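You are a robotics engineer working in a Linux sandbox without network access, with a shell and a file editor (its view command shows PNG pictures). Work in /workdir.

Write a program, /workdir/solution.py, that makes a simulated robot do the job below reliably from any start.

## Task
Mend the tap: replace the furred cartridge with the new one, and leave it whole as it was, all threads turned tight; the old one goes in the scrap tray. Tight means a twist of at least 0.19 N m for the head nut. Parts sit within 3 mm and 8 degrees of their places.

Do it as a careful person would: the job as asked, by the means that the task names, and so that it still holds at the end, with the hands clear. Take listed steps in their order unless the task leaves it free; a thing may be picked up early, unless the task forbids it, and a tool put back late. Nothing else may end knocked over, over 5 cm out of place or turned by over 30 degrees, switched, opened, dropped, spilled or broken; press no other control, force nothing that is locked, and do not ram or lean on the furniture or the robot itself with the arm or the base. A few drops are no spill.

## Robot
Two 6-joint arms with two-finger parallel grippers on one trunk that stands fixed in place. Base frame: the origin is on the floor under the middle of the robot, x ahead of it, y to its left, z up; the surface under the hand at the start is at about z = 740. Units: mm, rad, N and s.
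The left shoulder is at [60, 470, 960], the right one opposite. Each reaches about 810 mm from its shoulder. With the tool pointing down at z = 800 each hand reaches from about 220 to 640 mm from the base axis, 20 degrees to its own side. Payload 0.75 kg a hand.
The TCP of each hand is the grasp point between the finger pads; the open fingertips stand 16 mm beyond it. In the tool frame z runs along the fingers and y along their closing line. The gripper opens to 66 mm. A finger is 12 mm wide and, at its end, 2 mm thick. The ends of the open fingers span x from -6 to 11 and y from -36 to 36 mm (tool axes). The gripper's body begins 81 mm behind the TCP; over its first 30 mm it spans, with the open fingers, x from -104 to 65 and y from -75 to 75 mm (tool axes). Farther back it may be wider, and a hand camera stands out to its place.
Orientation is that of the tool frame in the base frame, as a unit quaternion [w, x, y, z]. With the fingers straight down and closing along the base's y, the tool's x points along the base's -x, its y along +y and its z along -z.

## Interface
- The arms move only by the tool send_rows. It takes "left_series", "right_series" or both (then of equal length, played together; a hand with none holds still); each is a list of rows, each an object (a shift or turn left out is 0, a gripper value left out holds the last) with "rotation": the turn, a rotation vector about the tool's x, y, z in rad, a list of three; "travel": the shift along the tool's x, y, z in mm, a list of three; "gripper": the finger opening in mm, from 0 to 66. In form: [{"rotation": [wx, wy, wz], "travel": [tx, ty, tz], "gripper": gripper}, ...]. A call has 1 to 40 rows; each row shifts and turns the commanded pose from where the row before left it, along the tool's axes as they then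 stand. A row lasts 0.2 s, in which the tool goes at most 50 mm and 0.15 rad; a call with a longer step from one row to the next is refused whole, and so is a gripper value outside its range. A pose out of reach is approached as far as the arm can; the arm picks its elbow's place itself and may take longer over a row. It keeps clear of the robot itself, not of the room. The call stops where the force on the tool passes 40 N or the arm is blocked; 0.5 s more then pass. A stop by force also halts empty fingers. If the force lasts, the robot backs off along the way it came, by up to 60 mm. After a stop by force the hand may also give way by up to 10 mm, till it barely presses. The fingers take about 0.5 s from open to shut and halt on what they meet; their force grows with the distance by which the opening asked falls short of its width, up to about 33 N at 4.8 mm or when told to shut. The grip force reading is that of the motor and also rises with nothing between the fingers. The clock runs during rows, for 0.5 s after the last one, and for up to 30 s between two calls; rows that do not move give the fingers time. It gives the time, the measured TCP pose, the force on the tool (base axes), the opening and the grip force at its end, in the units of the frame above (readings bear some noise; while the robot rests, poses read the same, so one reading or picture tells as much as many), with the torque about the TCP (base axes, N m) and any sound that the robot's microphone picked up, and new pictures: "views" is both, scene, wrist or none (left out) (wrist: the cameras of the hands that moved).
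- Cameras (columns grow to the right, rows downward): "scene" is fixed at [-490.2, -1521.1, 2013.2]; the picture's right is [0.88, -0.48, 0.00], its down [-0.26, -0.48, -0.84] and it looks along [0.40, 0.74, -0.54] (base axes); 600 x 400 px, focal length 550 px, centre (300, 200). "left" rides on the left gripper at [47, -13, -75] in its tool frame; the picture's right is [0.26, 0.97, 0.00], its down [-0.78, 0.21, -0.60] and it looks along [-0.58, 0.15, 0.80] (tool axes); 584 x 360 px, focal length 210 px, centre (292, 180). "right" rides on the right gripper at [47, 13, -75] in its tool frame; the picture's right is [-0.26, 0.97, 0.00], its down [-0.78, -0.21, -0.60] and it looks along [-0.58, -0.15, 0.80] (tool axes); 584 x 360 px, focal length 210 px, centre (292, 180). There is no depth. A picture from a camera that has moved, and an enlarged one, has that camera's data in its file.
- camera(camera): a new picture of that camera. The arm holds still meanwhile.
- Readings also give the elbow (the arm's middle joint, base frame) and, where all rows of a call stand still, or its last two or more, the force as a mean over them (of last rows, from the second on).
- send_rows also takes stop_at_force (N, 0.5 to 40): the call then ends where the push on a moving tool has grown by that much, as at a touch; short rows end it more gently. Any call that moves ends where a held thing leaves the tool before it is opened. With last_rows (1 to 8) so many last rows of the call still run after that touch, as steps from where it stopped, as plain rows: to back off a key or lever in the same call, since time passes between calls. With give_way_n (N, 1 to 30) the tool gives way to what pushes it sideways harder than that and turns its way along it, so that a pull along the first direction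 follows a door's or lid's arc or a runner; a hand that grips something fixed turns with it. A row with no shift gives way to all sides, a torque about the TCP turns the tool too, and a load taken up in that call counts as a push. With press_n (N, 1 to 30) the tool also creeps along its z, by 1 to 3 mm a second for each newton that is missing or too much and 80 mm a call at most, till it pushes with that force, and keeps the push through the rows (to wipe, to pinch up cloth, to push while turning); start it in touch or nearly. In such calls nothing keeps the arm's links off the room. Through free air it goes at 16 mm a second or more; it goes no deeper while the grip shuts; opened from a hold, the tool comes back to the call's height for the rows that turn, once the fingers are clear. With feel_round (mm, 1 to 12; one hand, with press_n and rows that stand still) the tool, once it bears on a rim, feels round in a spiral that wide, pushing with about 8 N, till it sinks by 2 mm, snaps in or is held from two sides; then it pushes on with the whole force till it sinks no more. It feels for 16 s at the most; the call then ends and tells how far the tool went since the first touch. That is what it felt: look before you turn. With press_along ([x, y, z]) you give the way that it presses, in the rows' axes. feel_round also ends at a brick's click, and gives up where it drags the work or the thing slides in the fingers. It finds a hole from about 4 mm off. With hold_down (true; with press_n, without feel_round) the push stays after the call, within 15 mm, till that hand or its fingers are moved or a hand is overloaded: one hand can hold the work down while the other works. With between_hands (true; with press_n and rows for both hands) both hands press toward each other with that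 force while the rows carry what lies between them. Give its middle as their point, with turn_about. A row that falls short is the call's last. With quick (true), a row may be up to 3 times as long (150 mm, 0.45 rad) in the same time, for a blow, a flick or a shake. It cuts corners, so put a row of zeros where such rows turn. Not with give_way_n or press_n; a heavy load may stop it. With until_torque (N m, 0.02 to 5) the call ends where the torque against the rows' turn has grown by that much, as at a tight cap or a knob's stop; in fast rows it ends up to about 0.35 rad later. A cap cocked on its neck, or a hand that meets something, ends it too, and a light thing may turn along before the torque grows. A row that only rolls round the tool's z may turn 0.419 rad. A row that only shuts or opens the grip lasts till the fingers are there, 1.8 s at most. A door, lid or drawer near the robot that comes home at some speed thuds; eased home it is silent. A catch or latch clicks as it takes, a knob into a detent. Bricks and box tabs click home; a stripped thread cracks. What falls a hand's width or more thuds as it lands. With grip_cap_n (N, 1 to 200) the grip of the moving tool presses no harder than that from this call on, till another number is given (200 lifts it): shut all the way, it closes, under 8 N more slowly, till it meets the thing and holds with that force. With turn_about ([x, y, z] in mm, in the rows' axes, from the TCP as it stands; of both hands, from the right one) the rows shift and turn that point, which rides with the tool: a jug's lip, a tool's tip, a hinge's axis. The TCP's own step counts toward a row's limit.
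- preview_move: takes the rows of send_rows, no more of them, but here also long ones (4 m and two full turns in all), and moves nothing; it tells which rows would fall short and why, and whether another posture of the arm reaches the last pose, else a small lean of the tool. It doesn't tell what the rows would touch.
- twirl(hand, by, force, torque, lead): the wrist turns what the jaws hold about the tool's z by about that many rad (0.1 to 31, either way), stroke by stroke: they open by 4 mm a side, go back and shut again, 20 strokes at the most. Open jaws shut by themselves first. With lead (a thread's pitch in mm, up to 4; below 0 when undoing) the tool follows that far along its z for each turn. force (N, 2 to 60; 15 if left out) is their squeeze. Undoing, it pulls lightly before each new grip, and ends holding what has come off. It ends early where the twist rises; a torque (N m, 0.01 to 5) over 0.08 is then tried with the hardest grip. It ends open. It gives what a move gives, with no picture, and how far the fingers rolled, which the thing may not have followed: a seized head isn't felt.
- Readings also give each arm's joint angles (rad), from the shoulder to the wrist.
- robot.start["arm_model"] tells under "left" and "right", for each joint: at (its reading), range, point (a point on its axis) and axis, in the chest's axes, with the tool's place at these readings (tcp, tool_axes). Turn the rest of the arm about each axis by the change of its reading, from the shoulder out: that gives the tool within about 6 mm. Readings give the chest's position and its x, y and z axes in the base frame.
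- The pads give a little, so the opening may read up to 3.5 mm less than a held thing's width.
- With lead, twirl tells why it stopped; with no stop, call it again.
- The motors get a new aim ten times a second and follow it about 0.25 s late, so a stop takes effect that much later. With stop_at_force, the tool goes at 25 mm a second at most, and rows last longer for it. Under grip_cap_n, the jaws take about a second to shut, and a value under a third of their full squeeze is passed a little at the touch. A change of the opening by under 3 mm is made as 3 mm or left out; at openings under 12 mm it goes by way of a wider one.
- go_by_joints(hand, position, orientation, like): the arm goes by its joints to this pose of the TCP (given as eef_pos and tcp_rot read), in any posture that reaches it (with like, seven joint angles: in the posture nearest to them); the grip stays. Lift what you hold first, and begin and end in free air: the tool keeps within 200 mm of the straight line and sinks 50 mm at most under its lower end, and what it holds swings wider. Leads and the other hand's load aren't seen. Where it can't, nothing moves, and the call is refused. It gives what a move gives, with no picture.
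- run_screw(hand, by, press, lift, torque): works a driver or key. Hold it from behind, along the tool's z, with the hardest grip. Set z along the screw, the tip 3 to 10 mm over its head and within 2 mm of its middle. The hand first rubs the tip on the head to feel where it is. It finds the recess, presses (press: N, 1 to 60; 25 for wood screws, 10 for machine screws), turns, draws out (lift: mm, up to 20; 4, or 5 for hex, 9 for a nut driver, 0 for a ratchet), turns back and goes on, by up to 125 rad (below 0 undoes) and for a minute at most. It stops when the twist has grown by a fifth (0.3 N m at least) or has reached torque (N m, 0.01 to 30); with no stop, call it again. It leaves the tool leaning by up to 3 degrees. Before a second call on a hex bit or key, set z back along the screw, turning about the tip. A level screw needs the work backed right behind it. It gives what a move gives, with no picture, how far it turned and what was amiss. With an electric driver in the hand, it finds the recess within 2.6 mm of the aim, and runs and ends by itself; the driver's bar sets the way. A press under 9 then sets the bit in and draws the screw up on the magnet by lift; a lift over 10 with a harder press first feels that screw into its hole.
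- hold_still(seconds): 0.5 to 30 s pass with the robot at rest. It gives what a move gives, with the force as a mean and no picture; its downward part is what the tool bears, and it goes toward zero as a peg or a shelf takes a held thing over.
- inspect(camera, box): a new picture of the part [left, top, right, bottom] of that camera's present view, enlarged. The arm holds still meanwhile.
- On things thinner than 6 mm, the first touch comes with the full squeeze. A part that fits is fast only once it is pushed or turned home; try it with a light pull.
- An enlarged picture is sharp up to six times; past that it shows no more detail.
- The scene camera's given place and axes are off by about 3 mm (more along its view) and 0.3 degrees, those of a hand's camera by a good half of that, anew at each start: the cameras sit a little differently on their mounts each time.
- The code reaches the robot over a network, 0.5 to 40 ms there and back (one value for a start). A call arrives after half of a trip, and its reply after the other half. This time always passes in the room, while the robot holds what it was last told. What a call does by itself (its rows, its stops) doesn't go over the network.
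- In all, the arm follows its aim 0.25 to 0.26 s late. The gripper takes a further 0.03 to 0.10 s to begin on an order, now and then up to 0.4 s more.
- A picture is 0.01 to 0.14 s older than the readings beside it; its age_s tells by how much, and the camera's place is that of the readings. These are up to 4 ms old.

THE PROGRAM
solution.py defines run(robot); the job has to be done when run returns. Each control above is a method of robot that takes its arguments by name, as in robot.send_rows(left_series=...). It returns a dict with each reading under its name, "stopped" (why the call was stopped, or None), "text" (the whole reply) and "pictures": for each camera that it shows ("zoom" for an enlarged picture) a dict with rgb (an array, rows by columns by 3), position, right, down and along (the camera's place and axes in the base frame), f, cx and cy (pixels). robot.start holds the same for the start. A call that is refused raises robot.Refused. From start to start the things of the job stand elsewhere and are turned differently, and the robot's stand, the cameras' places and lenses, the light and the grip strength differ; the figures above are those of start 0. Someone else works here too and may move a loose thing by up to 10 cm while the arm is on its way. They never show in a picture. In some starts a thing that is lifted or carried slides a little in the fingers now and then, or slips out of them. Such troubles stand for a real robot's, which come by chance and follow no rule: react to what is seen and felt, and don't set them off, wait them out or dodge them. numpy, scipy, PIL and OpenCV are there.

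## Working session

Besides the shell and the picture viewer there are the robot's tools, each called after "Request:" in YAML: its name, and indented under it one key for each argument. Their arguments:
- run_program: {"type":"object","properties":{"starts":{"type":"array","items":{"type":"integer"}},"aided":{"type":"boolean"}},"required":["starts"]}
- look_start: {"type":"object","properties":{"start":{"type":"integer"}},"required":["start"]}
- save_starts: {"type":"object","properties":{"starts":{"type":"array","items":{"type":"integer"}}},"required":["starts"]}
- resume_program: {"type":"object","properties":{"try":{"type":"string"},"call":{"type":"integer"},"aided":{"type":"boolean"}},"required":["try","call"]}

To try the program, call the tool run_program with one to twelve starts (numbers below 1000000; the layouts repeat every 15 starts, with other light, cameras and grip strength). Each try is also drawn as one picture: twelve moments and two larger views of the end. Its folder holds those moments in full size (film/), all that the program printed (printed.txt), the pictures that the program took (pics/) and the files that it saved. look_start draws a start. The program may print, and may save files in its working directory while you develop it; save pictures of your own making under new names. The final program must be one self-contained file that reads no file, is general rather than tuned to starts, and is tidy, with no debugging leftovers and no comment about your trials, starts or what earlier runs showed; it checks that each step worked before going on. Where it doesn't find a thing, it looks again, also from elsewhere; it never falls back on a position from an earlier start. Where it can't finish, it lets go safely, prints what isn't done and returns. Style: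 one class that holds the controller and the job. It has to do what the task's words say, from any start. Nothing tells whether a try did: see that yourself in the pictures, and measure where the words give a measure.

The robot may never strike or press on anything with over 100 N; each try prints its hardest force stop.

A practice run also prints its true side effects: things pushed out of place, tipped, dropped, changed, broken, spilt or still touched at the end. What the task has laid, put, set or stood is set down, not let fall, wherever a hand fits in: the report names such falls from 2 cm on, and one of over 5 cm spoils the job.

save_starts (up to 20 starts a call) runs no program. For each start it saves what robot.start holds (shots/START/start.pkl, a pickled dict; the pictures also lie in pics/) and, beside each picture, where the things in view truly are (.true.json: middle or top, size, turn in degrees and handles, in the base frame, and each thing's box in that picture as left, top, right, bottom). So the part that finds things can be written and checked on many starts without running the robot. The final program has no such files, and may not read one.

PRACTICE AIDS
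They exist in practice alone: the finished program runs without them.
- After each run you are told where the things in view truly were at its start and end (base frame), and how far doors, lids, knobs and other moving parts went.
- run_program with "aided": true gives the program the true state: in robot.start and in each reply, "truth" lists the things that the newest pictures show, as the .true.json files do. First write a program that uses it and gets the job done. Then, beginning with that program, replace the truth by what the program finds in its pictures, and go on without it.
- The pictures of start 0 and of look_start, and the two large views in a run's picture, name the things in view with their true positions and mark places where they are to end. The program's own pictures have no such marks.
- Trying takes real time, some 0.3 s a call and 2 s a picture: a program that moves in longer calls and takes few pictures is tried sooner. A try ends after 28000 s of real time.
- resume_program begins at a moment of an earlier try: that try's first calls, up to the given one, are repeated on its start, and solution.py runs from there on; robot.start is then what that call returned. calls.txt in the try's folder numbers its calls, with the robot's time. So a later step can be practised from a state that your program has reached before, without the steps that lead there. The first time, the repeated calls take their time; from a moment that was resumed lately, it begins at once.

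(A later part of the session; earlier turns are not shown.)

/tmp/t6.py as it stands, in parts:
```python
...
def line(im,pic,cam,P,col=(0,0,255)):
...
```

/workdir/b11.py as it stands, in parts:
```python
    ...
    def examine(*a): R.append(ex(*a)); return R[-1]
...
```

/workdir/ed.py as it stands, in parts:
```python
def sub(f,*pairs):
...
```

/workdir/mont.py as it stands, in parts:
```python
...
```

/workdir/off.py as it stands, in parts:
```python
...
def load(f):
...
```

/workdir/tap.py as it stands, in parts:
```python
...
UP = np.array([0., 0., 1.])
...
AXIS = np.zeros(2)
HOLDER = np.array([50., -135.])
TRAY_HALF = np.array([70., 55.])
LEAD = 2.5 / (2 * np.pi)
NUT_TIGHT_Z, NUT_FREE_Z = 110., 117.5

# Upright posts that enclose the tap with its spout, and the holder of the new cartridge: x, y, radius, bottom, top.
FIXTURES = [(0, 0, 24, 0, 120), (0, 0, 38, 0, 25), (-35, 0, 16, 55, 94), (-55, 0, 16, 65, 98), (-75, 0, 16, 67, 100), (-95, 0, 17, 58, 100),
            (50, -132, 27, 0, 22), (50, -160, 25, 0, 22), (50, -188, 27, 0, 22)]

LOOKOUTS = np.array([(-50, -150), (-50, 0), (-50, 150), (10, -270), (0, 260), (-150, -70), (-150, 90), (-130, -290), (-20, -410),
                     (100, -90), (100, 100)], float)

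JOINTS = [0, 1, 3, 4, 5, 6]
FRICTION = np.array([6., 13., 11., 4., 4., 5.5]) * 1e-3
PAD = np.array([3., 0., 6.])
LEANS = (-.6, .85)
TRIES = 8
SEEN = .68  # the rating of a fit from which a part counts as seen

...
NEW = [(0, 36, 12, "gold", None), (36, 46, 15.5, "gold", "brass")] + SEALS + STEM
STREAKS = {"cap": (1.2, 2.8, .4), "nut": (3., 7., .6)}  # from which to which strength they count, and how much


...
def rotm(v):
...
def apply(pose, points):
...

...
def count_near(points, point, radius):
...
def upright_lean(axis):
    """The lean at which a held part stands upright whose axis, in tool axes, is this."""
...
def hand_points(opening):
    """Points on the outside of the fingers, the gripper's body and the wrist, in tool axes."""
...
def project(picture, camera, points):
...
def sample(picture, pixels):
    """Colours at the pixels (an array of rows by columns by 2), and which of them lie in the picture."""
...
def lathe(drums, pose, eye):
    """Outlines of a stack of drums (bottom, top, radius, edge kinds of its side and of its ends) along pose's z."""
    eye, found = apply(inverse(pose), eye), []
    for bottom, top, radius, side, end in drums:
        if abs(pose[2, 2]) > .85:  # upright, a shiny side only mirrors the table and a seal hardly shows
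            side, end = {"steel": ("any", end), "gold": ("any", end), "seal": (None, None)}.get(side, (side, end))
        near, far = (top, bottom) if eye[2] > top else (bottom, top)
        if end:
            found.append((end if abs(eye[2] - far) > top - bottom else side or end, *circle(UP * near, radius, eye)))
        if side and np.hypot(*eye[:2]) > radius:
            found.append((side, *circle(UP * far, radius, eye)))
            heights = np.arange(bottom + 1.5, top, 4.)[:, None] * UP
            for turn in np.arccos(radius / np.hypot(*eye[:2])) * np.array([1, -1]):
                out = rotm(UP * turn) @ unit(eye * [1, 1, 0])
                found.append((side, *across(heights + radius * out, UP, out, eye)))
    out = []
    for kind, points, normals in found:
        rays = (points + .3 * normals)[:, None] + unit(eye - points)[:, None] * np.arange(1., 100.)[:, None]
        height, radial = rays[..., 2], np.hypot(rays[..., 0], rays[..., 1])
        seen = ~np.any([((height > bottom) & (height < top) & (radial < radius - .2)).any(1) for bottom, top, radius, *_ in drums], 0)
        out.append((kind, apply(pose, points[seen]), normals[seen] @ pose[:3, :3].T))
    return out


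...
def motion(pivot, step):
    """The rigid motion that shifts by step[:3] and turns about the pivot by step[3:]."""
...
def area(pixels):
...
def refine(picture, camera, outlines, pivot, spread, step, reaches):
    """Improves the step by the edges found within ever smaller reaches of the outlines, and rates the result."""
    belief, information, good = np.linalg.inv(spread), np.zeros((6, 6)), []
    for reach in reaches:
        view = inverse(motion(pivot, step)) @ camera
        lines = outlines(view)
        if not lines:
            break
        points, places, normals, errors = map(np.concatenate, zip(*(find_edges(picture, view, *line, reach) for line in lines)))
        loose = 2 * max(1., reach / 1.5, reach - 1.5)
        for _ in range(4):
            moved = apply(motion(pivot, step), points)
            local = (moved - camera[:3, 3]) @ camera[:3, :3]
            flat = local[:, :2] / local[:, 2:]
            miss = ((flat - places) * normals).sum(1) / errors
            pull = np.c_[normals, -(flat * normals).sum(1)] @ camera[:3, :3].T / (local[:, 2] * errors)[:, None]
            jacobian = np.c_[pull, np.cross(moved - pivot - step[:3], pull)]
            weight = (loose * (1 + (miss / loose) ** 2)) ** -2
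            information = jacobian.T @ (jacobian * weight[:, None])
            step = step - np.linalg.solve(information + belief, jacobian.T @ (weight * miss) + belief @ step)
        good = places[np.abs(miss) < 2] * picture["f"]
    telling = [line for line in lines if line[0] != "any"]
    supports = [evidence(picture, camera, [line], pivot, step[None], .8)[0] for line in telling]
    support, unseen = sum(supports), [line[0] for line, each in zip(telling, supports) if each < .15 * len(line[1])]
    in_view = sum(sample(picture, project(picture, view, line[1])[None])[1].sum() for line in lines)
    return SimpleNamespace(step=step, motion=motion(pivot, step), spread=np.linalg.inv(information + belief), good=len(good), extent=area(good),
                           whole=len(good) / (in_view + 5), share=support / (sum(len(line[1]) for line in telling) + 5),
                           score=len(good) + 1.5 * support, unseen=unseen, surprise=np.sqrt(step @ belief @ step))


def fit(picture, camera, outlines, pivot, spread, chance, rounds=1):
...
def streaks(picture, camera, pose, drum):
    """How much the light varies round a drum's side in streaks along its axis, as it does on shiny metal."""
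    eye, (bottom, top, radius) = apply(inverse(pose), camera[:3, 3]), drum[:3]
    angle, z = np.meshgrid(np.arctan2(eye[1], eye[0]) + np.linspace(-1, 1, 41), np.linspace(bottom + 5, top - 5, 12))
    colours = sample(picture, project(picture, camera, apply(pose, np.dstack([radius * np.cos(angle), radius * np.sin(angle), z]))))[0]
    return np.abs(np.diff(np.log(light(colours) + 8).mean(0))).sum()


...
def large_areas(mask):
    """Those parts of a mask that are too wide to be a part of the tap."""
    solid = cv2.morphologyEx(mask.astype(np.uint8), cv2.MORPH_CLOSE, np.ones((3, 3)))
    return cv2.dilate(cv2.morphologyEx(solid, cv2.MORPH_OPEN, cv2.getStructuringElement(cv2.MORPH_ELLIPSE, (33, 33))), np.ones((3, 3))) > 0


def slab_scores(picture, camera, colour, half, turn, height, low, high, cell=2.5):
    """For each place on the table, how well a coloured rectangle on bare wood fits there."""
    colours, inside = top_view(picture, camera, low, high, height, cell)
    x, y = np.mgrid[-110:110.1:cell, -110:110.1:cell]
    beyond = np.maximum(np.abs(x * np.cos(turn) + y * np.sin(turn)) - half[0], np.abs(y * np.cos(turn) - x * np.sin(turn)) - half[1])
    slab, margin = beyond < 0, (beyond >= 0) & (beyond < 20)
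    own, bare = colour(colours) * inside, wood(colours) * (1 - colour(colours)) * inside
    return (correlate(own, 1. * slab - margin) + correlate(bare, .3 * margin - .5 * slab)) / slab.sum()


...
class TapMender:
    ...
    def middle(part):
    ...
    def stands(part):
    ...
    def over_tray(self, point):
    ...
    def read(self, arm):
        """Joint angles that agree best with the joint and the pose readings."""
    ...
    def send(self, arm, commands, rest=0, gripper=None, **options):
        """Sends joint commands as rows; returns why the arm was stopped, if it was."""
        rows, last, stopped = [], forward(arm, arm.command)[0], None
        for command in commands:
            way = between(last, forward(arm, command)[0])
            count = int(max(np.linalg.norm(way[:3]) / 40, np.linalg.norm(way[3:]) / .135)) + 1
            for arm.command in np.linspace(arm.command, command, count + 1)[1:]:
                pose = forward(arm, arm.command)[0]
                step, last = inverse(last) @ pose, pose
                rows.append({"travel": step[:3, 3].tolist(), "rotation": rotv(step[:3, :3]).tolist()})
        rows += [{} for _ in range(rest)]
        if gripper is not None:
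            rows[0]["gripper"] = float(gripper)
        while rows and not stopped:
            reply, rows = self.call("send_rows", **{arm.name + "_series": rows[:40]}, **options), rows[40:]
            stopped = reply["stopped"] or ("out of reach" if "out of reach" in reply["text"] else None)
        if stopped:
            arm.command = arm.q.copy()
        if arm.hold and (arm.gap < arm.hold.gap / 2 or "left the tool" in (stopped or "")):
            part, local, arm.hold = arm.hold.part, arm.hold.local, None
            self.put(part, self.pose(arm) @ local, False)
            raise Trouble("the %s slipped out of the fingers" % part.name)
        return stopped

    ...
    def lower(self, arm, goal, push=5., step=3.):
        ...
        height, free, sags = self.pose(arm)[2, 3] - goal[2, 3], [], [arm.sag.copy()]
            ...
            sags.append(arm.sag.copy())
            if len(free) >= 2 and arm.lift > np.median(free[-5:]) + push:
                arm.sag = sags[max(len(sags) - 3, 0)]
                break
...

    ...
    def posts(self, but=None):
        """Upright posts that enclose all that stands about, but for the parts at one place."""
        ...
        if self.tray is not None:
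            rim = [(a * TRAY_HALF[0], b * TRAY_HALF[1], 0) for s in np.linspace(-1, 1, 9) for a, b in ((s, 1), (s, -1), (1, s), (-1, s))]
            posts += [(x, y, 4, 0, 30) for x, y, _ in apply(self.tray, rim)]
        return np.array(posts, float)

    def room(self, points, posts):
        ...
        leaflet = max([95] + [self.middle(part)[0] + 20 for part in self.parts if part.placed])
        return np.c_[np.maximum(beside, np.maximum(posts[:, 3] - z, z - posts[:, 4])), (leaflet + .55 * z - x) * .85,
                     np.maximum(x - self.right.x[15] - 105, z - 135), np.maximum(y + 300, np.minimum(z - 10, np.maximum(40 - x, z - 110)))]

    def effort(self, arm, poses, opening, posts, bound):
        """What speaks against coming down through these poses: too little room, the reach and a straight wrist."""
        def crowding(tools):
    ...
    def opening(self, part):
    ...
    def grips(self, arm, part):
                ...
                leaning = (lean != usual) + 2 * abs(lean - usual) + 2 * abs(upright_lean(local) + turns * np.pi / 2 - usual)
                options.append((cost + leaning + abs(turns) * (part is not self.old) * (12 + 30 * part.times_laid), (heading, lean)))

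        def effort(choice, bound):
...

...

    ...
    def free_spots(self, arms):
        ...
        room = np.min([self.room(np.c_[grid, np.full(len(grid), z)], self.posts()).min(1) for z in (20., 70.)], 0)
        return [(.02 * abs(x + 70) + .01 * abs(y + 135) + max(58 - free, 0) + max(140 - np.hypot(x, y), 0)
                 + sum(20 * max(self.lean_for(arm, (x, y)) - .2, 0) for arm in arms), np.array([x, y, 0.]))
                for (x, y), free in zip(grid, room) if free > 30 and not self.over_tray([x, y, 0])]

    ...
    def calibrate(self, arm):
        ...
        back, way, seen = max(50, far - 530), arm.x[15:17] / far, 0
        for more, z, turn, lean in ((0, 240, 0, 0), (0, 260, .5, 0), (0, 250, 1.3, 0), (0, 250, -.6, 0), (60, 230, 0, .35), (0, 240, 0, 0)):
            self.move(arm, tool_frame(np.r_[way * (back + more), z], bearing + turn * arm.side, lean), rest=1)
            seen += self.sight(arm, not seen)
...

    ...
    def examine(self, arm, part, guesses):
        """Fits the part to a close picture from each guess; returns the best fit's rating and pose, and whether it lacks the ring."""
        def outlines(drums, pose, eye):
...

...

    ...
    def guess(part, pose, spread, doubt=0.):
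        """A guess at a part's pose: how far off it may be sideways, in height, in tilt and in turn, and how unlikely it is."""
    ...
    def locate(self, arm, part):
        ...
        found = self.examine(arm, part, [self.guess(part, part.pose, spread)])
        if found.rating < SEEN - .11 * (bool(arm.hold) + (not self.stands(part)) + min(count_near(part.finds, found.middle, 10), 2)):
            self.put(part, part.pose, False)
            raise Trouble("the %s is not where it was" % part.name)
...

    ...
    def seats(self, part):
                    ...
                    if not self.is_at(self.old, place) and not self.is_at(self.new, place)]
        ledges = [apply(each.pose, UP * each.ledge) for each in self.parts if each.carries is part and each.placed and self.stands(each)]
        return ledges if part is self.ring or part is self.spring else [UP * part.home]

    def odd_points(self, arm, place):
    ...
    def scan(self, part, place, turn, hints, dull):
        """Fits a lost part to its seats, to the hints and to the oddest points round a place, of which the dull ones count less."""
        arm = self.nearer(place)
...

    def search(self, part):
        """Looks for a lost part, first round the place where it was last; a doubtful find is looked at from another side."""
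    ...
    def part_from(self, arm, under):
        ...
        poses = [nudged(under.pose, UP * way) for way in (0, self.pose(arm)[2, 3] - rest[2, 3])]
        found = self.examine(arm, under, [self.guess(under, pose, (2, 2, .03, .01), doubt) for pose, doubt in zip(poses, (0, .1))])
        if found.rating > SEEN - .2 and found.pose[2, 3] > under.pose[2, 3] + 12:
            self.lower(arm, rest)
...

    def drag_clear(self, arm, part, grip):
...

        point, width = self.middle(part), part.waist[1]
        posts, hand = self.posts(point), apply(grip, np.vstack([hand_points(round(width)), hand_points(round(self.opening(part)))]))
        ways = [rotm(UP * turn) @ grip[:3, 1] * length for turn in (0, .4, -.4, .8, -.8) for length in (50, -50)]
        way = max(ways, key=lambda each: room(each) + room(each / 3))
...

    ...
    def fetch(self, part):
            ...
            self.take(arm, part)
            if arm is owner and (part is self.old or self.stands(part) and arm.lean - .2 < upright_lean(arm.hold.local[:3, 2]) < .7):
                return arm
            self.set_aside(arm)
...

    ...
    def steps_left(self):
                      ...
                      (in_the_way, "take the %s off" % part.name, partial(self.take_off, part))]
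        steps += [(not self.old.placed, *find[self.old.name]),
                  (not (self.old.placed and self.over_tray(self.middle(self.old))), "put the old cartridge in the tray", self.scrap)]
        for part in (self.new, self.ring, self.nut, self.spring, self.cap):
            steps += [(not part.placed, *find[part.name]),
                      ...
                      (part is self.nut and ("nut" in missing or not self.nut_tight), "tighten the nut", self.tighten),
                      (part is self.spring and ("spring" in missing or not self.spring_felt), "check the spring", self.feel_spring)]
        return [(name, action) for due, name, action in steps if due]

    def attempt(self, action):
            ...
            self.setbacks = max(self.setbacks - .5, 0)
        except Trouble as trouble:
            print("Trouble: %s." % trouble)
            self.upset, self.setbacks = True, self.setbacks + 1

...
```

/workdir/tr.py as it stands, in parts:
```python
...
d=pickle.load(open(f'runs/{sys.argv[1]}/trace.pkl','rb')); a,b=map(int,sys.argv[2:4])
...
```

```bash
cd /workdir && grep -n -B14 -A8 "^#428 .*held_rin" runs/029_start4/log.txt | cut -c1-190; grep -n -B10 -A6 "^#1229 held_rin" runs/034_start1/log.txt | cut -c1-190; python3 mont.py /tmp/m.png 2 1.0 runs/029_start4/dbg/0428_held_rin.jpg runs/034_start1/dbg/1229_held_rin.jpg
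```

```text
127-#371 Trouble: the right arm was stopped (stopped in row 1 (right hand): the force on the tool passed its limit at 40 N (the readings are from after the stop); the commanded pose is now t
128-#371 ==== recover  t=488
129-#376 ==== put_on ring t=495
130-#379 !! at_rin ok step=[ 1.9  0.2 -1.4] [ 1.1 -4.7 -7.7] w=0.51 sh=0.69 su=1.7 at [  5.  -87.8  10.6] ax [-5.  0.  9.]
131-#379       guess [  3.2 -88.   12. ] gap=51.0  true [  7. -90.   4.] tilt 180
132-#380 STOP stopped in row 4 (right hand): the force on the tool passed its limit at 40 N (the reading
133-#380 Trouble: the right arm was stopped (stopped in row 4 (right hand): the force on the tool passed its limit at 40 N (the readings are from after the stop); the commanded pose is now t
134-#380 ==== recover  t=501
135-#385 ==== put_on ring t=509
136-#392 !! at_rin ok step=[ 1.6 -1.6 -1. ] [0.8 6.8 0.3] w=0.26 sh=0.55 su=1.6 at [  6.6 -89.4   9.6] ax [-4.  0.  9.]
137-#392       guess [  5.  -87.8  10.6] gap=51.0  true [  7. -90.   4.] tilt 180
138-#405 lower 7(2,2|2) 5(2,2|3) 2(1,1|3) -2(-2,-0|2) -4(-2,-0|4) -4(-2,0|10) -> -3.6
139-#422 t=550 close ring r p=[  5.4 -89.8  21.6] Fz=0.0 Tz=-0.02 gap=29.8 q=[0.68, 0.89, 1.2, 0.23, 1.33, -2.42]
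140-#427 !! sight r at [ -1.  -3. 203.] ok=False good=23 whole=0.46 shift=[ 0.1 -0.2 -0.3] rot=[-0.   0.1 -0. ]
141:#428 held_rin ok step=[3.7 0.  3.4] [  0.1 -18.6  -0. ] w=0.62 sh=0.65 su=4.4 at [ -0.5   0.5 187.1] ax [-1. -3.  9.]
142-#428       guess [ -0.9  -2.1 196.3] gap=29.8  true [  0.   0. 185.] tilt 159
143-#447 lower 13(-0,1|2) 11(-1,1|4) 7(-0,1|3) 3(-1,0|3) 1(-0,0|6) 1(0,1|8) -> 1.0
144-#447 t=580 let go ring r p=[  0.4   2.2 154.3] Fz=8.5 Tz=-0.01 gap=29.8 q=[0.82, 0.55, 1.37, 0.25, 0.96, -0.66]
145-#453 sight r at [  2.   3. 177.] ok=True good=113 whole=0.58 shift=[ 0.2 -0.3  0. ] rot=[ 0.  0. -0.]
146-#454 at_rin ok step=[0.3 0.3 1.1] [-0.  -0.3  0. ] w=0.68 sh=0.69 su=1.1 at [  0.3   0.3 138.1] ax [-0.  0. 10.]
147-#454       guess [  0.   0. 137.] gap=49.8  true [  1.   1. 136.] tilt 180
148-#454 ==== put_on nut t=586
149-#459 at_nut ok step=[ 0.5 -0.2 -1.4] [ 0.4 -0.6 -0. ] w=0.46 sh=0.59 su=1.5 at [ -31.6 -101.4   18.4] ax [-0. -0. 10.]grep: runs/034_start1/log.txt: No such file or directory
Traceback (most recent call last):
  File "/workdir/mont.py", line 14, in <module>
    mont(sys.argv[1], sys.argv[4:], int(sys.argv[2]), float(sys.argv[3]))
    ~~~~^^^^^^^^^^^^^^^^^^^^^^^^^^^^^^^^^^^^^^^^^^^^^^^^^^^^^^^^^^^^^^^^^
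  File "/workdir/mont.py", line 4, in mont
    ims=[Image.open(f).convert('RGB') for f in files]
         ~~~~~~~~~~^^^
FileNotFoundError: [Errno 2] No such file or directory: 'runs/034_start1/dbg/1229_held_rin.jpg'
```

View /tmp/m.png

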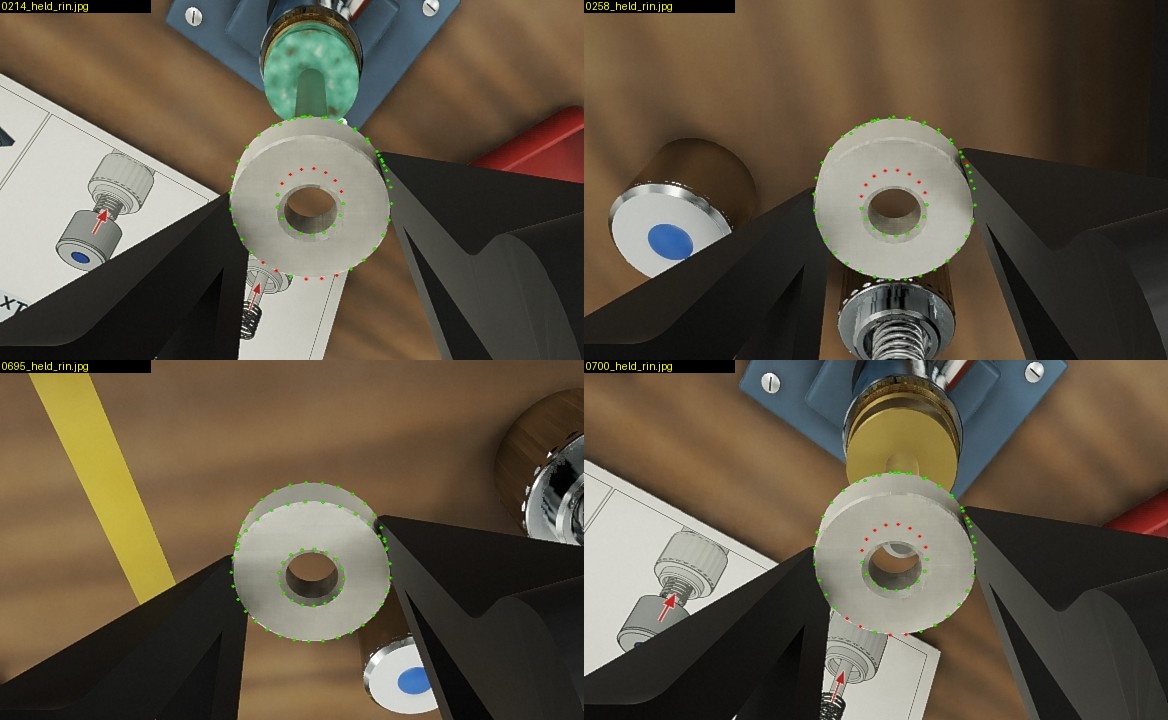

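```bash
cd /workdir && python3 tr.py 036_start4 654 658 420; python3 tr.py 036_start4 1728 1738 420; python3 - <<'E'
import pickle,glob,re,collections,numpy as np
C=collections.Counter()
for f in sorted(glob.glob('/workdir/runs/0[23]*/trace.pkl')):
    try: d=pickle.load(open(f,'rb'))
    except Exception as e: continue
    for t in d['trace']:
        x=t['r'].get('text','')
        if 'out of reach' in x:
            l=[l for l in x.split('\n') if 'out of reach' in l][0]
            side='l' if 'left_series' in t['kw'] else 'r'
            print(f[14:26],t['n'],side,np.round(t['q'+side],2).tolist(),t['r'][('left' if side=='l' else 'right')+'_eef_pos'],l[l.index('out of reach'):][:90])
E
```

```text
654 r 1 [-151 -212   32] [1.57 0.06] q [ 0.81  0.27  2.36  0.1   0.52 -0.81] dc 0.01 Fz -4.6 g 17.9 
655 r 1 [-150 -212   32] [1.57 0.06] q [ 0.81  0.27  2.36  0.09  0.52 -0.81] dc 0.01 Fz 0.1 g 41.9 
656 r 6 [-155 -215   21] [1.59 0.04] q [ 0.82  0.31  2.37  0.1   0.48 -0.83] dc 0.03 Fz 5.8 g 41.9 
657 r 1 [-155 -215   21] [1.59 0.05] q [ 0.82  0.31  2.37  0.1   0.48 -0.83] dc 0.03 Fz 5.0 g 41.9 right hand out of reach, approached as far as the arm can: row 1 (row 1: the arm would meet the robot's body; short by 4.0 mm and 0.017 rad)
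658 l 1 [-133  364  301] [-0.49  0.  ] q [ 0.63 -0.37  2.01  0.01  1.49  0.12] dc 0.01 Fz -1.8 g 65.8 
1728 r 1 [-148 -205   29] [ 1.59 -0.31] q [ 0.97  0.43  2.12 -0.23  0.91 -0.42] dc 0.03 Fz 18.3 g 29.0 
1729 r 1 [-147 -207   22] [ 1.57 -0.31] q [ 0.96  0.45  2.12 -0.23  0.89 -0.41] dc 0.03 Fz 9.9 g 28.8 
1730 r 1 [-147 -207   21] [ 1.57 -0.31] q [ 0.96  0.46  2.12 -0.23  0.89 -0.4 ] dc 0.03 Fz 13.9 g 28.8 
1731 r 1 [-147 -207   20] [ 1.57 -0.31] q [ 0.96  0.46  2.12 -0.23  0.88 -0.4 ] dc 0.04 Fz 15.2 g 28.8 
1732 r 1 [-147 -207   19] [ 1.57 -0.31] q [ 0.96  0.46  2.12 -0.23  0.88 -0.4 ] dc 0.05 Fz 14.9 g 28.7 right hand out of reach, approached as far as the arm can: row 1 (row 1: the arm would meet the robot's body; short by 4.0 mm and 0.0 rad)
1733 l 1 [-130  366  302] [-0.49  0.  ] q [ 0.61 -0.37  2.01  0.01  1.49  0.1 ] dc 0.01 Fz -0.9 g 65.8 
1734 l 1 [-130  366  302] [-0.49  0.  ] q [ 0.61 -0.37  2.01  0.01  1.49  0.1 ] dc 0.01 Fz -0.6 g 65.8 
1735 r 1 [-146 -207   18] [ 1.58 -0.32] q [ 0.96  0.47  2.12 -0.24  0.88 -0.4 ] dc 0.02 Fz 31.3 g 28.7 
1736 r 21 [-146 -207   18] [ 1.57 -0.32] q [ 0.96  0.47  2.12 -0.23  0.88 -0.4 ] dc 0.29 Fz 30.4 g 28.7 right hand out of reach, approached as far as the arm can: row 1 (row 1: the arm would meet the robot's body; short by 6.0 mm and 0.0 rad)
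1737 l 1 [-130  366  302] [-0.49  0.  ] q [ 0.61 -0.37  2.    0.01  1.49  0.1 ] dc 0.01 Fz -0.3 g 65.8 
1738 l 1 [-130  367  302] [-0.49  0.  ] q [ 0.61 -0.37  2.    0.01  1.49  0.1 ] dc 0.01 Fz -0.7 g 65.8 
022_start2/t 87 l [0.93, 0.89, 0.77, 0.02, 1.48, 3.06] [396.2, 9.4, 879.7] out of reach, approached as far as the arm can: row 1 (row 1: joint 6 at its end (1 is at 
022_start2/t 93 l [0.92, 0.88, 0.78, 0.03, 1.47, 3.06] [401.1, 13.8, 877.3] out of reach, approached as far as the arm can: row 1 (row 1: joint 6 at its end (1 is at 
022_start3/t 97 l [0.94, 0.9, 0.75, -0.01, 1.48, 3.05] [399.2, 8.0, 875.2] out of reach, approached as far as the arm can: row 1 (row 1: joint 6 at its end (1 is at 
022_start9/t 83 l [0.87, 0.68, 1.16, 0.08, 1.29, 3.06] [388.8, 58.8, 875.7] out of reach, approached as far as the arm can: row 1 (row 1: joint 6 at its end (1 is at 
024_start21/ 386 r [0.83, 1.08, 0.24, -0.02, 1.78, -2.03] [461.5, -35.8, 923.6] out of reach, approached as far as the arm can: row 1 (row 1: the arm is stretched; short 
029_start2/t 383 l [1.29, 0.88, 1.18, -0.21, 1.01, 1.42] [244.8, -50.5, 770.3] out of reach, approached as far as the arm can: row 1 (row 1: the arm would meet the robot
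029_start2/t 384 l [1.29, 0.88, 1.18, -0.21, 1.01, 1.42] [244.8, -50.4, 770.3] out of reach, approached as far as the arm can: row 1 (row 1: the arm would meet the robot
029_start2/t 385 l [1.29, 0.88, 1.18, -0.21, 1.01, 1.42] [244.9, -50.4, 770.2] out of reach, approached as far as the arm can: row 1 (row 1: the arm would meet the robot
029_start2/t 386 l [1.29, 0.88, 1.18, -0.21, 1.0, 1.42] [245.0, -50.4, 770.1] out of reach, approached as far as the arm can: row 1 (row 1: the arm would meet the robot
029_start2/t 387 l [1.29, 0.88, 1.18, -0.21, 1.0, 1.42] [245.0, -50.4, 770.1] out of reach, approached as far as the arm can: row 1 (row 1: the arm would meet the robot
029_start2/t 388 l [1.29, 0.88, 1.18, -0.21, 1.0, 1.42] [245.1, -50.3, 770.0] out of reach, approached as far as the arm can: row 1 (row 1: the arm would meet the robot
029_start2/t 438 l [1.31, 0.82, 1.29, -0.34, 0.95, 1.49] [248.9, -39.3, 778.9] out of reach, approached as far as the arm can: row 1 (row 1: the arm would meet the robot
029_start2/t 443 l [1.31, 0.82, 1.29, -0.34, 0.95, 1.49] [249.1, -39.3, 778.6] out of reach, approached as far as the arm can: row 1 (row 1: the arm would meet the robot
031_start0/t 490 r [0.7, 0.25, 2.48, 0.08, 0.4, -1.15] [249.2, -301.7, 760.7] out of reach, approached as far as the arm can: row 1 (row 1: the arm would meet the robot
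031_start0/t 493 r [0.7, 0.25, 2.48, 0.08, 0.4, -1.16] [249.4, -301.5, 760.7] out of reach, approached as far as the arm can: row 1 (row 1: the arm would meet the robot
031_start0/t 512 r [0.71, 0.25, 2.48, 0.08, 0.41, -1.16] [249.7, -299.6, 762.5] out of reach, approached as far as the arm can: row 1 (row 1: the arm would meet the robot
031_start1/t 168 r [0.81, -0.22, 2.54, -0.42, -0.02, 0.51] [308.6, -207.2, 929.2] out of reach, approached as far as the arm can: row 7 (row 7: the arm can't take that pose
031_start1/t 185 r [0.81, -0.25, 2.51, -0.55, -0.0, 0.7] [315.7, -201.7, 950.1] out of reach, approached as far as the arm can: row 4 (row 4: the arm can't take that pose
031_start1/t 191 r [0.83, -0.29, 2.48, -0.54, 0.01, 0.72] [317.1, -193.3, 975.6] out of reach, approached as far as the arm can: row 1 (row 1: the arm can't take that pose
031_start1/t 409 r [1.13, 0.64, 1.44, 0.22, 1.65, -2.71] [181.5, -106.6, 856.8] out of reach, approached as far as the arm can: row 10 (row 10: the arm would meet the rob
031_start1/t 415 r [1.13, 0.64, 1.45, 0.23, 1.65, -2.72] [180.4, -108.6, 856.8] out of reach, approached as far as the arm can: row 8 (row 8: the arm would meet the robot
031_start1/t 421 r [1.13, 0.65, 1.44, 0.23, 1.66, -2.72] [179.4, -108.1, 856.8] out of reach, approached as far as the arm can: row 8 (row 8: the arm would meet the robot
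031_start1/t 427 r [1.13, 0.64, 1.45, 0.23, 1.65, -2.72] [179.5, -109.2, 857.0] out of reach, approached as far as the arm can: row 9 (row 9: the arm would meet the robot
031_start1/t 433 r [1.13, 0.64, 1.44, 0.23, 1.66, -2.72] [179.6, -107.2, 857.0] out of reach, approached as far as the arm can: row 9 (row 9: the arm would meet the robot
031_start2/t 305 r [1.05, 0.15, 2.15, 0.52, -0.01, -0.41] [296.8, -56.8, 915.6] out of reach, approached as far as the arm can: row 12 (row 12: the arm can't take that po
031_start2/t 320 r [1.05, 0.13, 2.13, 0.62, -0.01, -0.51] [302.5, -51.3, 933.0] out of reach, approached as far as the arm can: row 1 (row 1: the arm can't take that pose
036_start4/t 657 r [0.82, 0.31, 2.37, 0.1, 0.48, -0.83] [243.6, -261.9, 760.1] out of reach, approached as far as the arm can: row 1 (row 1: the arm would meet the robot
036_start4/t 660 r [0.82, 0.31, 2.37, 0.1, 0.48, -0.83] [243.6, -261.9, 760.0] out of reach, approached as far as the arm can: row 1 (row 1: the arm would meet the robot
036_start4/t 1732 r [0.96, 0.46, 2.12, -0.23, 0.88, -0.4] [253.8, -256.2, 761.0] out of reach, approached as far as the arm can: row 1 (row 1: the arm would meet the robot
036_start4/t 1736 r [0.96, 0.47, 2.12, -0.23, 0.88, -0.4] [254.4, -256.2, 759.6] out of reach, approached as far as the arm can: row 1 (row 1: the arm would meet the robot
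```

```bash
cd /workdir && python3 - <<'E'
from ed import *
sub('arms.py',
("""        if stopped:
            arm.command = arm.q.copy()
""","""        if stopped and (reply["stopped"] or len(commands) > 1):  # a single step that falls short stays in force
            arm.command = arm.q.copy()
"""),
("""            if len(free) >= 2 and arm.lift > np.median(free[-5:]) + push:
""","""            if arm.lift > (np.median(free[-5:]) + push if len(free) >= 2 else 20):
"""))
sub('plan.py',
("x - self.right.x[15] - 105","x - self.right.x[15] - 112"),
("""max(58 - free, 0) + max(140 - np.hypot(x, y), 0)
""","""max(58 - free, 0) + max(140 - np.hypot(x, y), 0)
                 + .3 * max(self.right.x[15] + 215 - x, 0)
"""))
sub('job.py',("        except Trouble as trouble:\n            print(","        except (Trouble, ValueError) as trouble:  # a fit or a plan that has nothing to go on raises the latter\n            print("))
E
./build.sh; python3 -m pyflakes tap.py 2>&1 | head; awk 'length>130{print FILENAME":"FNR": "length}' geo.py vis.py arms.py plan.py look.py job.py; python3 - <<'E'
import ast,re,collections
src=open('/workdir/tap.py').read(); t=ast.parse(src)
names=[n.name for n in ast.walk(t) if isinstance(n,ast.FunctionDef)]+[x.id for n in t.body if isinstance(n,ast.Assign) for tg in n.targets for x in ast.walk(tg) if isinstance(x,ast.Name)]+[a.name for n in t.body if isinstance(n,ast.ImportFrom) for a in n.names]
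print([n for n in names if len(re.findall(r'\b'+n+r'\b',src))<2])
for k in re.findall(r'^    "(\w+)": lambda',src,re.M):
    if src.count('"%s"'%k)<2: print('edge',k)
E
grep -h "let go \(cap\|nut\)" runs/036_start{2,7,10}/log.txt runs/035*/log.txt | cut -c1-60 | head -30
```

```text
python3.13: No module named pyflakes
geo.py:21: 140
geo.py:35: 132
vis.py:137: 134
vis.py:247: 144
vis.py:271: 135
vis.py:292: 139
vis.py:299: 133
plan.py:45: 137
plan.py:55: 139
plan.py:132: 133
look.py:83: 140
look.py:121: 134
look.py:165: 133
look.py:192: 137
look.py:235: 132
job.py:55: 131
job.py:67: 132
job.py:121: 133
job.py:356: 133
job.py:361: 132
['__init__']
#54 t=92 let go cap r p=[ -67.6 -130.2   26.6] Fz=7.7 Tz=-0.
#565 t=825 let go nut r p=[ -69.1 -232.1   25.2] Fz=9.3 Tz=0
#596 t=870 let go nut r p=[ -68.1 -207.1   28.7] Fz=7.9 Tz=-
#651 t=962 let go nut r p=[ -67.  -206.2   31.5] Fz=10.6 Tz=
#684 t=1005 let go nut r p=[ -68.  -207.2   16. ] Fz=7.2 Tz=
#736 t=1063 let go nut r p=[  1.    1.7 145.9] Fz=7.9 Tz=-0.
#1017 t=1395 let go cap r p=[  2.2   3.4 168.3] Fz=13.1 Tz=-
#55 t=94 let go cap r p=[ -68.3 -153.6   46.7] Fz=7.6 Tz=0.0
#155 t=242 let go nut r p=[ -66.2 -233.    46.8] Fz=8.2 Tz=-
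#414 t=522 let go nut r p=[  0.8   1.9 155.1] Fz=8.4 Tz=-0.0
#539 t=680 let go cap r p=[ -66.1 -151.8   44.9] Fz=12.0 Tz=
#588 t=723 let go cap r p=[  2.4   2.8 166.5] Fz=13.3 Tz=0.0
#54 t=94 let go cap r p=[ -66.5 -192.2   20.5] Fz=9.8 Tz=-0.
#153 t=233 let go nut r p=[-149.1 -132.4   25.7] Fz=11.5 Tz=
#469 t=603 let go nut r p=[ -0.1   0.6 145.4] Fz=9.7 Tz=-0.0
#604 t=770 let go cap r p=[  3.7   3.4 170.3] Fz=11.5 Tz=-0.
#52 t=88 let go cap r p=[ -64.7 -190.9   21.5] Fz=10.2 Tz=-0
#169 t=251 let go nut r p=[-126.1 -130.7   27.5] Fz=13.5 Tz=
#56 t=90 let go cap r p=[ -69.3 -131.9   23.7] Fz=18.0 Tz=0.
#64 t=98 let go cap r p=[ -66.8 -152.    23.8] Fz=15.1 Tz=0.
#185 t=254 let go nut r p=[-128.2  -93.2   27.7] Fz=8.6 Tz=-
#379 t=461 let go nut r p=[  0.7   1.  145.5] Fz=10.9 Tz=0.0
#514 t=623 let go cap r p=[  2.1   2.3 168.2] Fz=13.8 Tz=0.0
#56 t=93 let go cap r p=[ -64.4 -209.8   22.5] Fz=13.1 Tz=0.
#535 t=845 let go nut r p=[ -70.  -135.    32.9] Fz=15.8 Tz=
#588 t=910 let go nut r p=[  2.5   2.7 144. ] Fz=12.6 Tz=-0.
#980 t=1468 let go cap r p=[ -67.  -169.9   38.4] Fz=9.7 Tz=
#1049 t=1574 let go cap r p=[-105.8 -153.2   21.2] Fz=15.6 T
#1092 t=1634 let go cap r p=[ -66.5 -185.1   23.2] Fz=9.0 Tz
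#1151 t=1693 let go cap r p=[  2.9   3.1 168.1] Fz=14.5 Tz=-
```

```bash
cd /workdir && python3 - <<'E'
from ed import *
sub('arms.py',
("""        rows += [{} for _ in range(rest)]
""","""        single = len(rows) == 1
        rows += [{} for _ in range(rest)]
"""),
("""        if stopped and (reply["stopped"] or len(commands) > 1):  # a single step that falls short stays in force
""","""        if stopped and not (single and stopped == "out of reach"):  # a single row that falls short stays in force
"""))
s=open('geo.py').read()
if not s.startswith('"""'):
    open('geo.py','w').write('''"""Mends a tap with two arms: takes off cap, nut and ring, swaps the cartridge, and builds the tap up again.

Each arm first learns where its hand truly is by fitting the outlines of the tap to its camera's pictures. Every part is
looked at before it is gripped, in the fingers, and after it has been set down. The next step always follows from what is
known about the parts, so that one that has slipped or was moved is searched for, picked up, and fitted after all.
"""
'''+s)
sub('geo.py',
("""FIXTURES = [(0, 0, 24, 0, 120), (0, 0, 38, 0, 25), (-35, 0, 16, 55, 94), (-55, 0, 16, 65, 98), (-75, 0, 16, 67, 100), (-95, 0, 17, 58, 100),
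            (50, -132""","""FIXTURES = [(0, 0, 24, 0, 120), (0, 0, 38, 0, 25),
            (-35, 0, 16, 55, 94), (-55, 0, 16, 65, 98), (-75, 0, 16, 67, 100), (-95, 0, 17, 58, 100),
            (50, -132"""),
("""LOOKOUTS = np.array([(-50, -150), (-50, 0), (-50, 150), (10, -270), (0, 260), (-150, -70), (-150, 90), (-130, -290), (-20, -410),
                     (100, -90), (100, 100)], float)

JOINTS = [0, 1, 3, 4, 5, 6]
FRICTION = np.array([6., 13., 11., 4., 4., 5.5]) * 1e-3
PAD = np.array([3., 0., 6.])
LEANS = (-.6, .85)
TRIES = 8
""","""# Places whose views cover the table in a search.
LOOKOUTS = np.array([(-50, -150), (-50, 0), (-50, 150), (10, -270), (0, 260), (-150, -70), (-150, 90), (-130, -290),
                     (-20, -410), (100, -90), (100, 100)], float)

JOINTS = [0, 1, 3, 4, 5, 6]  # those of the readings that move
FRICTION = np.array([6., 13., 11., 4., 4., 5.5]) * 1e-3  # how far each joint trails its command
PAD = np.array([3., 0., 6.])  # the middle of the finger pads, in tool axes
LEANS = (-.6, .85)  # how far the hand may lean backwards and forwards
TRIES = 8
"""),
("""STREAKS = {"cap": (1.2, 2.8, .4), "nut": (3., 7., .6)}  # from which to which strength they count, and how much
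""","""
# Streaks of light on a part's side: from which to which strength they count, and how much.
STREAKS = {"cap": (1.2, 2.8, .4), "nut": (3., 7., .6)}
"""),
("""LEAD = 2.5 / (2 * np.pi)
""","""LEAD = 2.5 / (2 * np.pi)  # of the nut's thread, per radian
"""),
("""NUT_TIGHT_Z, NUT_FREE_Z = 110., 117.5
""","""NUT_TIGHT_Z, NUT_FREE_Z = 110., 117.5  # of the nut's lower rim
"""),
("""HOLDER = np.array([50., -135.])
""","""HOLDER = np.array([50., -135.])  # the new cartridge's seat in the holder that is fixed beside the tap
"""))
sub('vis.py',
("""        seen = ~np.any([((height > bottom) & (height < top) & (radial < radius - .2)).any(1) for bottom, top, radius, *_ in drums], 0)
""","""        inside = [(height > bottom) & (height < top) & (radial < radius - .2) for bottom, top, radius, *_ in drums]
        seen = ~np.any(inside, (0, 2))
"""),
("""    return SimpleNamespace(step=step, motion=motion(pivot, step), spread=np.linalg.inv(information + belief), good=len(good), extent=area(good),
                           whole=len(good) / (in_view + 5), share=support / (sum(len(line[1]) for line in telling) + 5),
                           score=len(good) + 1.5 * support, unseen=unseen, surprise=np.sqrt(step @ belief @ step))
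""","""    return SimpleNamespace(step=step, motion=motion(pivot, step), spread=np.linalg.inv(information + belief),
                           good=len(good), extent=area(good), whole=len(good) / (in_view + 5), unseen=unseen,
                           share=support / (sum(len(line[1]) for line in telling) + 5),
                           score=len(good) + 1.5 * support, surprise=np.sqrt(step @ belief @ step))
"""),
("""    colours = sample(picture, project(picture, camera, apply(pose, np.dstack([radius * np.cos(angle), radius * np.sin(angle), z]))))[0]
""","""    side = apply(pose, np.dstack([radius * np.cos(angle), radius * np.sin(angle), z]))
    colours = sample(picture, project(picture, camera, side))[0]
"""),
("""    return cv2.dilate(cv2.morphologyEx(solid, cv2.MORPH_OPEN, cv2.getStructuringElement(cv2.MORPH_ELLIPSE, (33, 33))), np.ones((3, 3))) > 0
""","""    wide = cv2.morphologyEx(solid, cv2.MORPH_OPEN, cv2.getStructuringElement(cv2.MORPH_ELLIPSE, (33, 33)))
    return cv2.dilate(wide, np.ones((3, 3))) > 0
"""),
("""    beyond = np.maximum(np.abs(x * np.cos(turn) + y * np.sin(turn)) - half[0], np.abs(y * np.cos(turn) - x * np.sin(turn)) - half[1])
""","""    beyond = (np.abs(np.dstack([x, y]) @ rotm(UP * turn)[:2, :2]) - half).max(-1)
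"""))
sub('plan.py',
("""            rim = [(a * TRAY_HALF[0], b * TRAY_HALF[1], 0) for s in np.linspace(-1, 1, 9) for a, b in ((s, 1), (s, -1), (1, s), (-1, s))]
""","""            rim = [np.r_[TRAY_HALF * way, 0] for s in np.linspace(-1, 1, 9) for way in ((s, 1), (s, -1), (1, s), (-1, s))]
"""),
("""        return np.c_[np.maximum(beside, np.maximum(posts[:, 3] - z, z - posts[:, 4])), (leaflet + .55 * z - x) * .85,
                     np.maximum(x - self.right.x[15] - 112, z - 135), np.maximum(y + 300, np.minimum(z - 10, np.maximum(40 - x, z - 110)))]
""","""        return np.c_[np.maximum(beside, np.maximum(posts[:, 3] - z, z - posts[:, 4])),
                     (leaflet + .55 * z - x) * .85,
                     np.maximum(x - self.right.x[15] - 112, z - 135),
                     np.maximum(y + 300, np.minimum(z - 10, np.maximum(40 - x, z - 110)))]
"""),
("""                options.append((cost + leaning + abs(turns) * (part is not self.old) * (12 + 30 * part.times_laid), (heading, lean)))
""","""                laying = abs(turns) * (part is not self.old) * (12 + 30 * part.times_laid)
                options.append((cost + leaning + laying, (heading, lean)))
"""))
sub('look.py',
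("""        for more, z, turn, lean in ((0, 240, 0, 0), (0, 260, .5, 0), (0, 250, 1.3, 0), (0, 250, -.6, 0), (60, 230, 0, .35), (0, 240, 0, 0)):
""","""        stations = [(0, 240, 0, 0), (0, 260, .5, 0), (0, 250, 1.3, 0), (0, 250, -.6, 0), (60, 230, 0, .35), (0, 240, 0, 0)]
        for more, z, turn, lean in stations:
"""),
('''        """Fits the part to a close picture from each guess; returns the best fit's rating and pose, and whether it lacks the ring."""''','''        """Fits the part to a close picture from each guess; returns the best fit, which is bare if it lacks the ring."""'''),
("""        if found.rating < SEEN - .11 * (bool(arm.hold) + (not self.stands(part)) + min(count_near(part.finds, found.middle, 10), 2)):
""","""        excuses = bool(arm.hold) + (not self.stands(part)) + min(count_near(part.finds, found.middle, 10), 2)
        if found.rating < SEEN - .11 * excuses:
"""),
("""        ledges = [apply(each.pose, UP * each.ledge) for each in self.parts if each.carries is part and each.placed and self.stands(each)]
""","""        ledges = [apply(each.pose, UP * each.ledge) for each in self.parts
                  if each.carries is part and each.placed and self.stands(each)]
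"""),
('''        """Fits a lost part to its seats, to the hints and to the oddest points round a place, of which the dull ones count less."""''','''        """Fits a lost part to its seats, to the hints and to the oddest points round a place; dull ones count less."""'''))
sub('job.py',
("""        found = self.examine(arm, under, [self.guess(under, pose, (2, 2, .03, .01), doubt) for pose, doubt in zip(poses, (0, .1))])
""","""        guesses = [self.guess(under, pose, (2, 2, .03, .01), doubt) for pose, doubt in zip(poses, (0, .1))]
        found = self.examine(arm, under, guesses)
"""),
("""        posts, hand = self.posts(point), apply(grip, np.vstack([hand_points(round(width)), hand_points(round(self.opening(part)))]))
""","""        posts = self.posts(point)
        hand = apply(grip, np.vstack([hand_points(round(width)), hand_points(round(self.opening(part)))]))
"""),
("""            if arm is owner and (part is self.old or self.stands(part) and arm.lean - .2 < upright_lean(arm.hold.local[:3, 2]) < .7):
""","""            upright = self.stands(part) and arm.lean - .2 < upright_lean(arm.hold.local[:3, 2]) < .7
            if arm is owner and (upright or part is self.old):
"""),
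("""        steps += [(not self.old.placed, *find[self.old.name]),
                  (not (self.old.placed and self.over_tray(self.middle(self.old))), "put the old cartridge in the tray", self.scrap)]
""","""        scrapped = self.old.placed and self.over_tray(self.middle(self.old))
        steps += [(not self.old.placed, *find[self.old.name]), (not scrapped, "put the old cartridge in the tray", self.scrap)]
"""),
("""                      (part is self.spring and ("spring" in missing or not self.spring_felt), "check the spring", self.feel_spring)]
""","""                      (part is self.spring and ("spring" in missing or not self.spring_felt), "feel the spring", self.feel_spring)]
"""))
E
./build.sh; awk 'length>130{print FILENAME":"FNR": "length}' geo.py vis.py arms.py plan.py look.py job.py; python3 - <<'E'
import sys; sys.path.insert(0,'/workdir')
import numpy as np,tap
x,y=np.mgrid[-110:110.1:2.5,-110:110.1:2.5]; turn=.4; half=(70,55)
a=np.maximum(np.abs(x * np.cos(turn) + y * np.sin(turn)) - half[0], np.abs(y * np.cos(turn) - x * np.sin(turn)) - half[1])
b=(np.abs(np.dstack([x, y]) @ tap.rotm(tap.UP * turn)[:2, :2]) - half).max(-1); print(np.abs(a-b).max())
E
python3 b11.py nut; cp tap.py solution.py
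```

```text
geo.py:43: 132
job.py:364: 131
2.842170943040401e-14
86 86 [0.51, 0.81, 0.98] [[0.5 0.6 0.6]
 [1.3 1.8 1.7]
 [2.3 8.2 3.8]]
032_start1 0410_held_nut 0.6 -2 [ 0.  1. -1.] [12. 10.  7.]
032_start1 0411_held_nut 0.51 0 [-0.  1. -1.] [12. 10.  7.]
032_start1 0464_held_nut 0.7 3 [-1.  0. -1.] [1. 1. 1.]
035_start8 0524_held_nut 0.68 -2 [-0. -0. -2.] [11. 11.  8.]
036_start2 0156_held_nut 0.69 4 [-0.  1. -3.] [1. 1. 1.]
036_start2 0673_held_nut 0.62 -1 [2. 8. 2.] [85. 85. 90.]
036_start2 0677_held_nut 1.36 -6 [-1.  1.  1.] [8. 8. 9.]
036_start7 0145_held_nut 0.93 21 [-0. -0.  0.] [2. 1. 2.]
036_start7 0386_held_nut 1.07 11 [1. 0. 1.] [3. 1. 1.]
bad prior []
```

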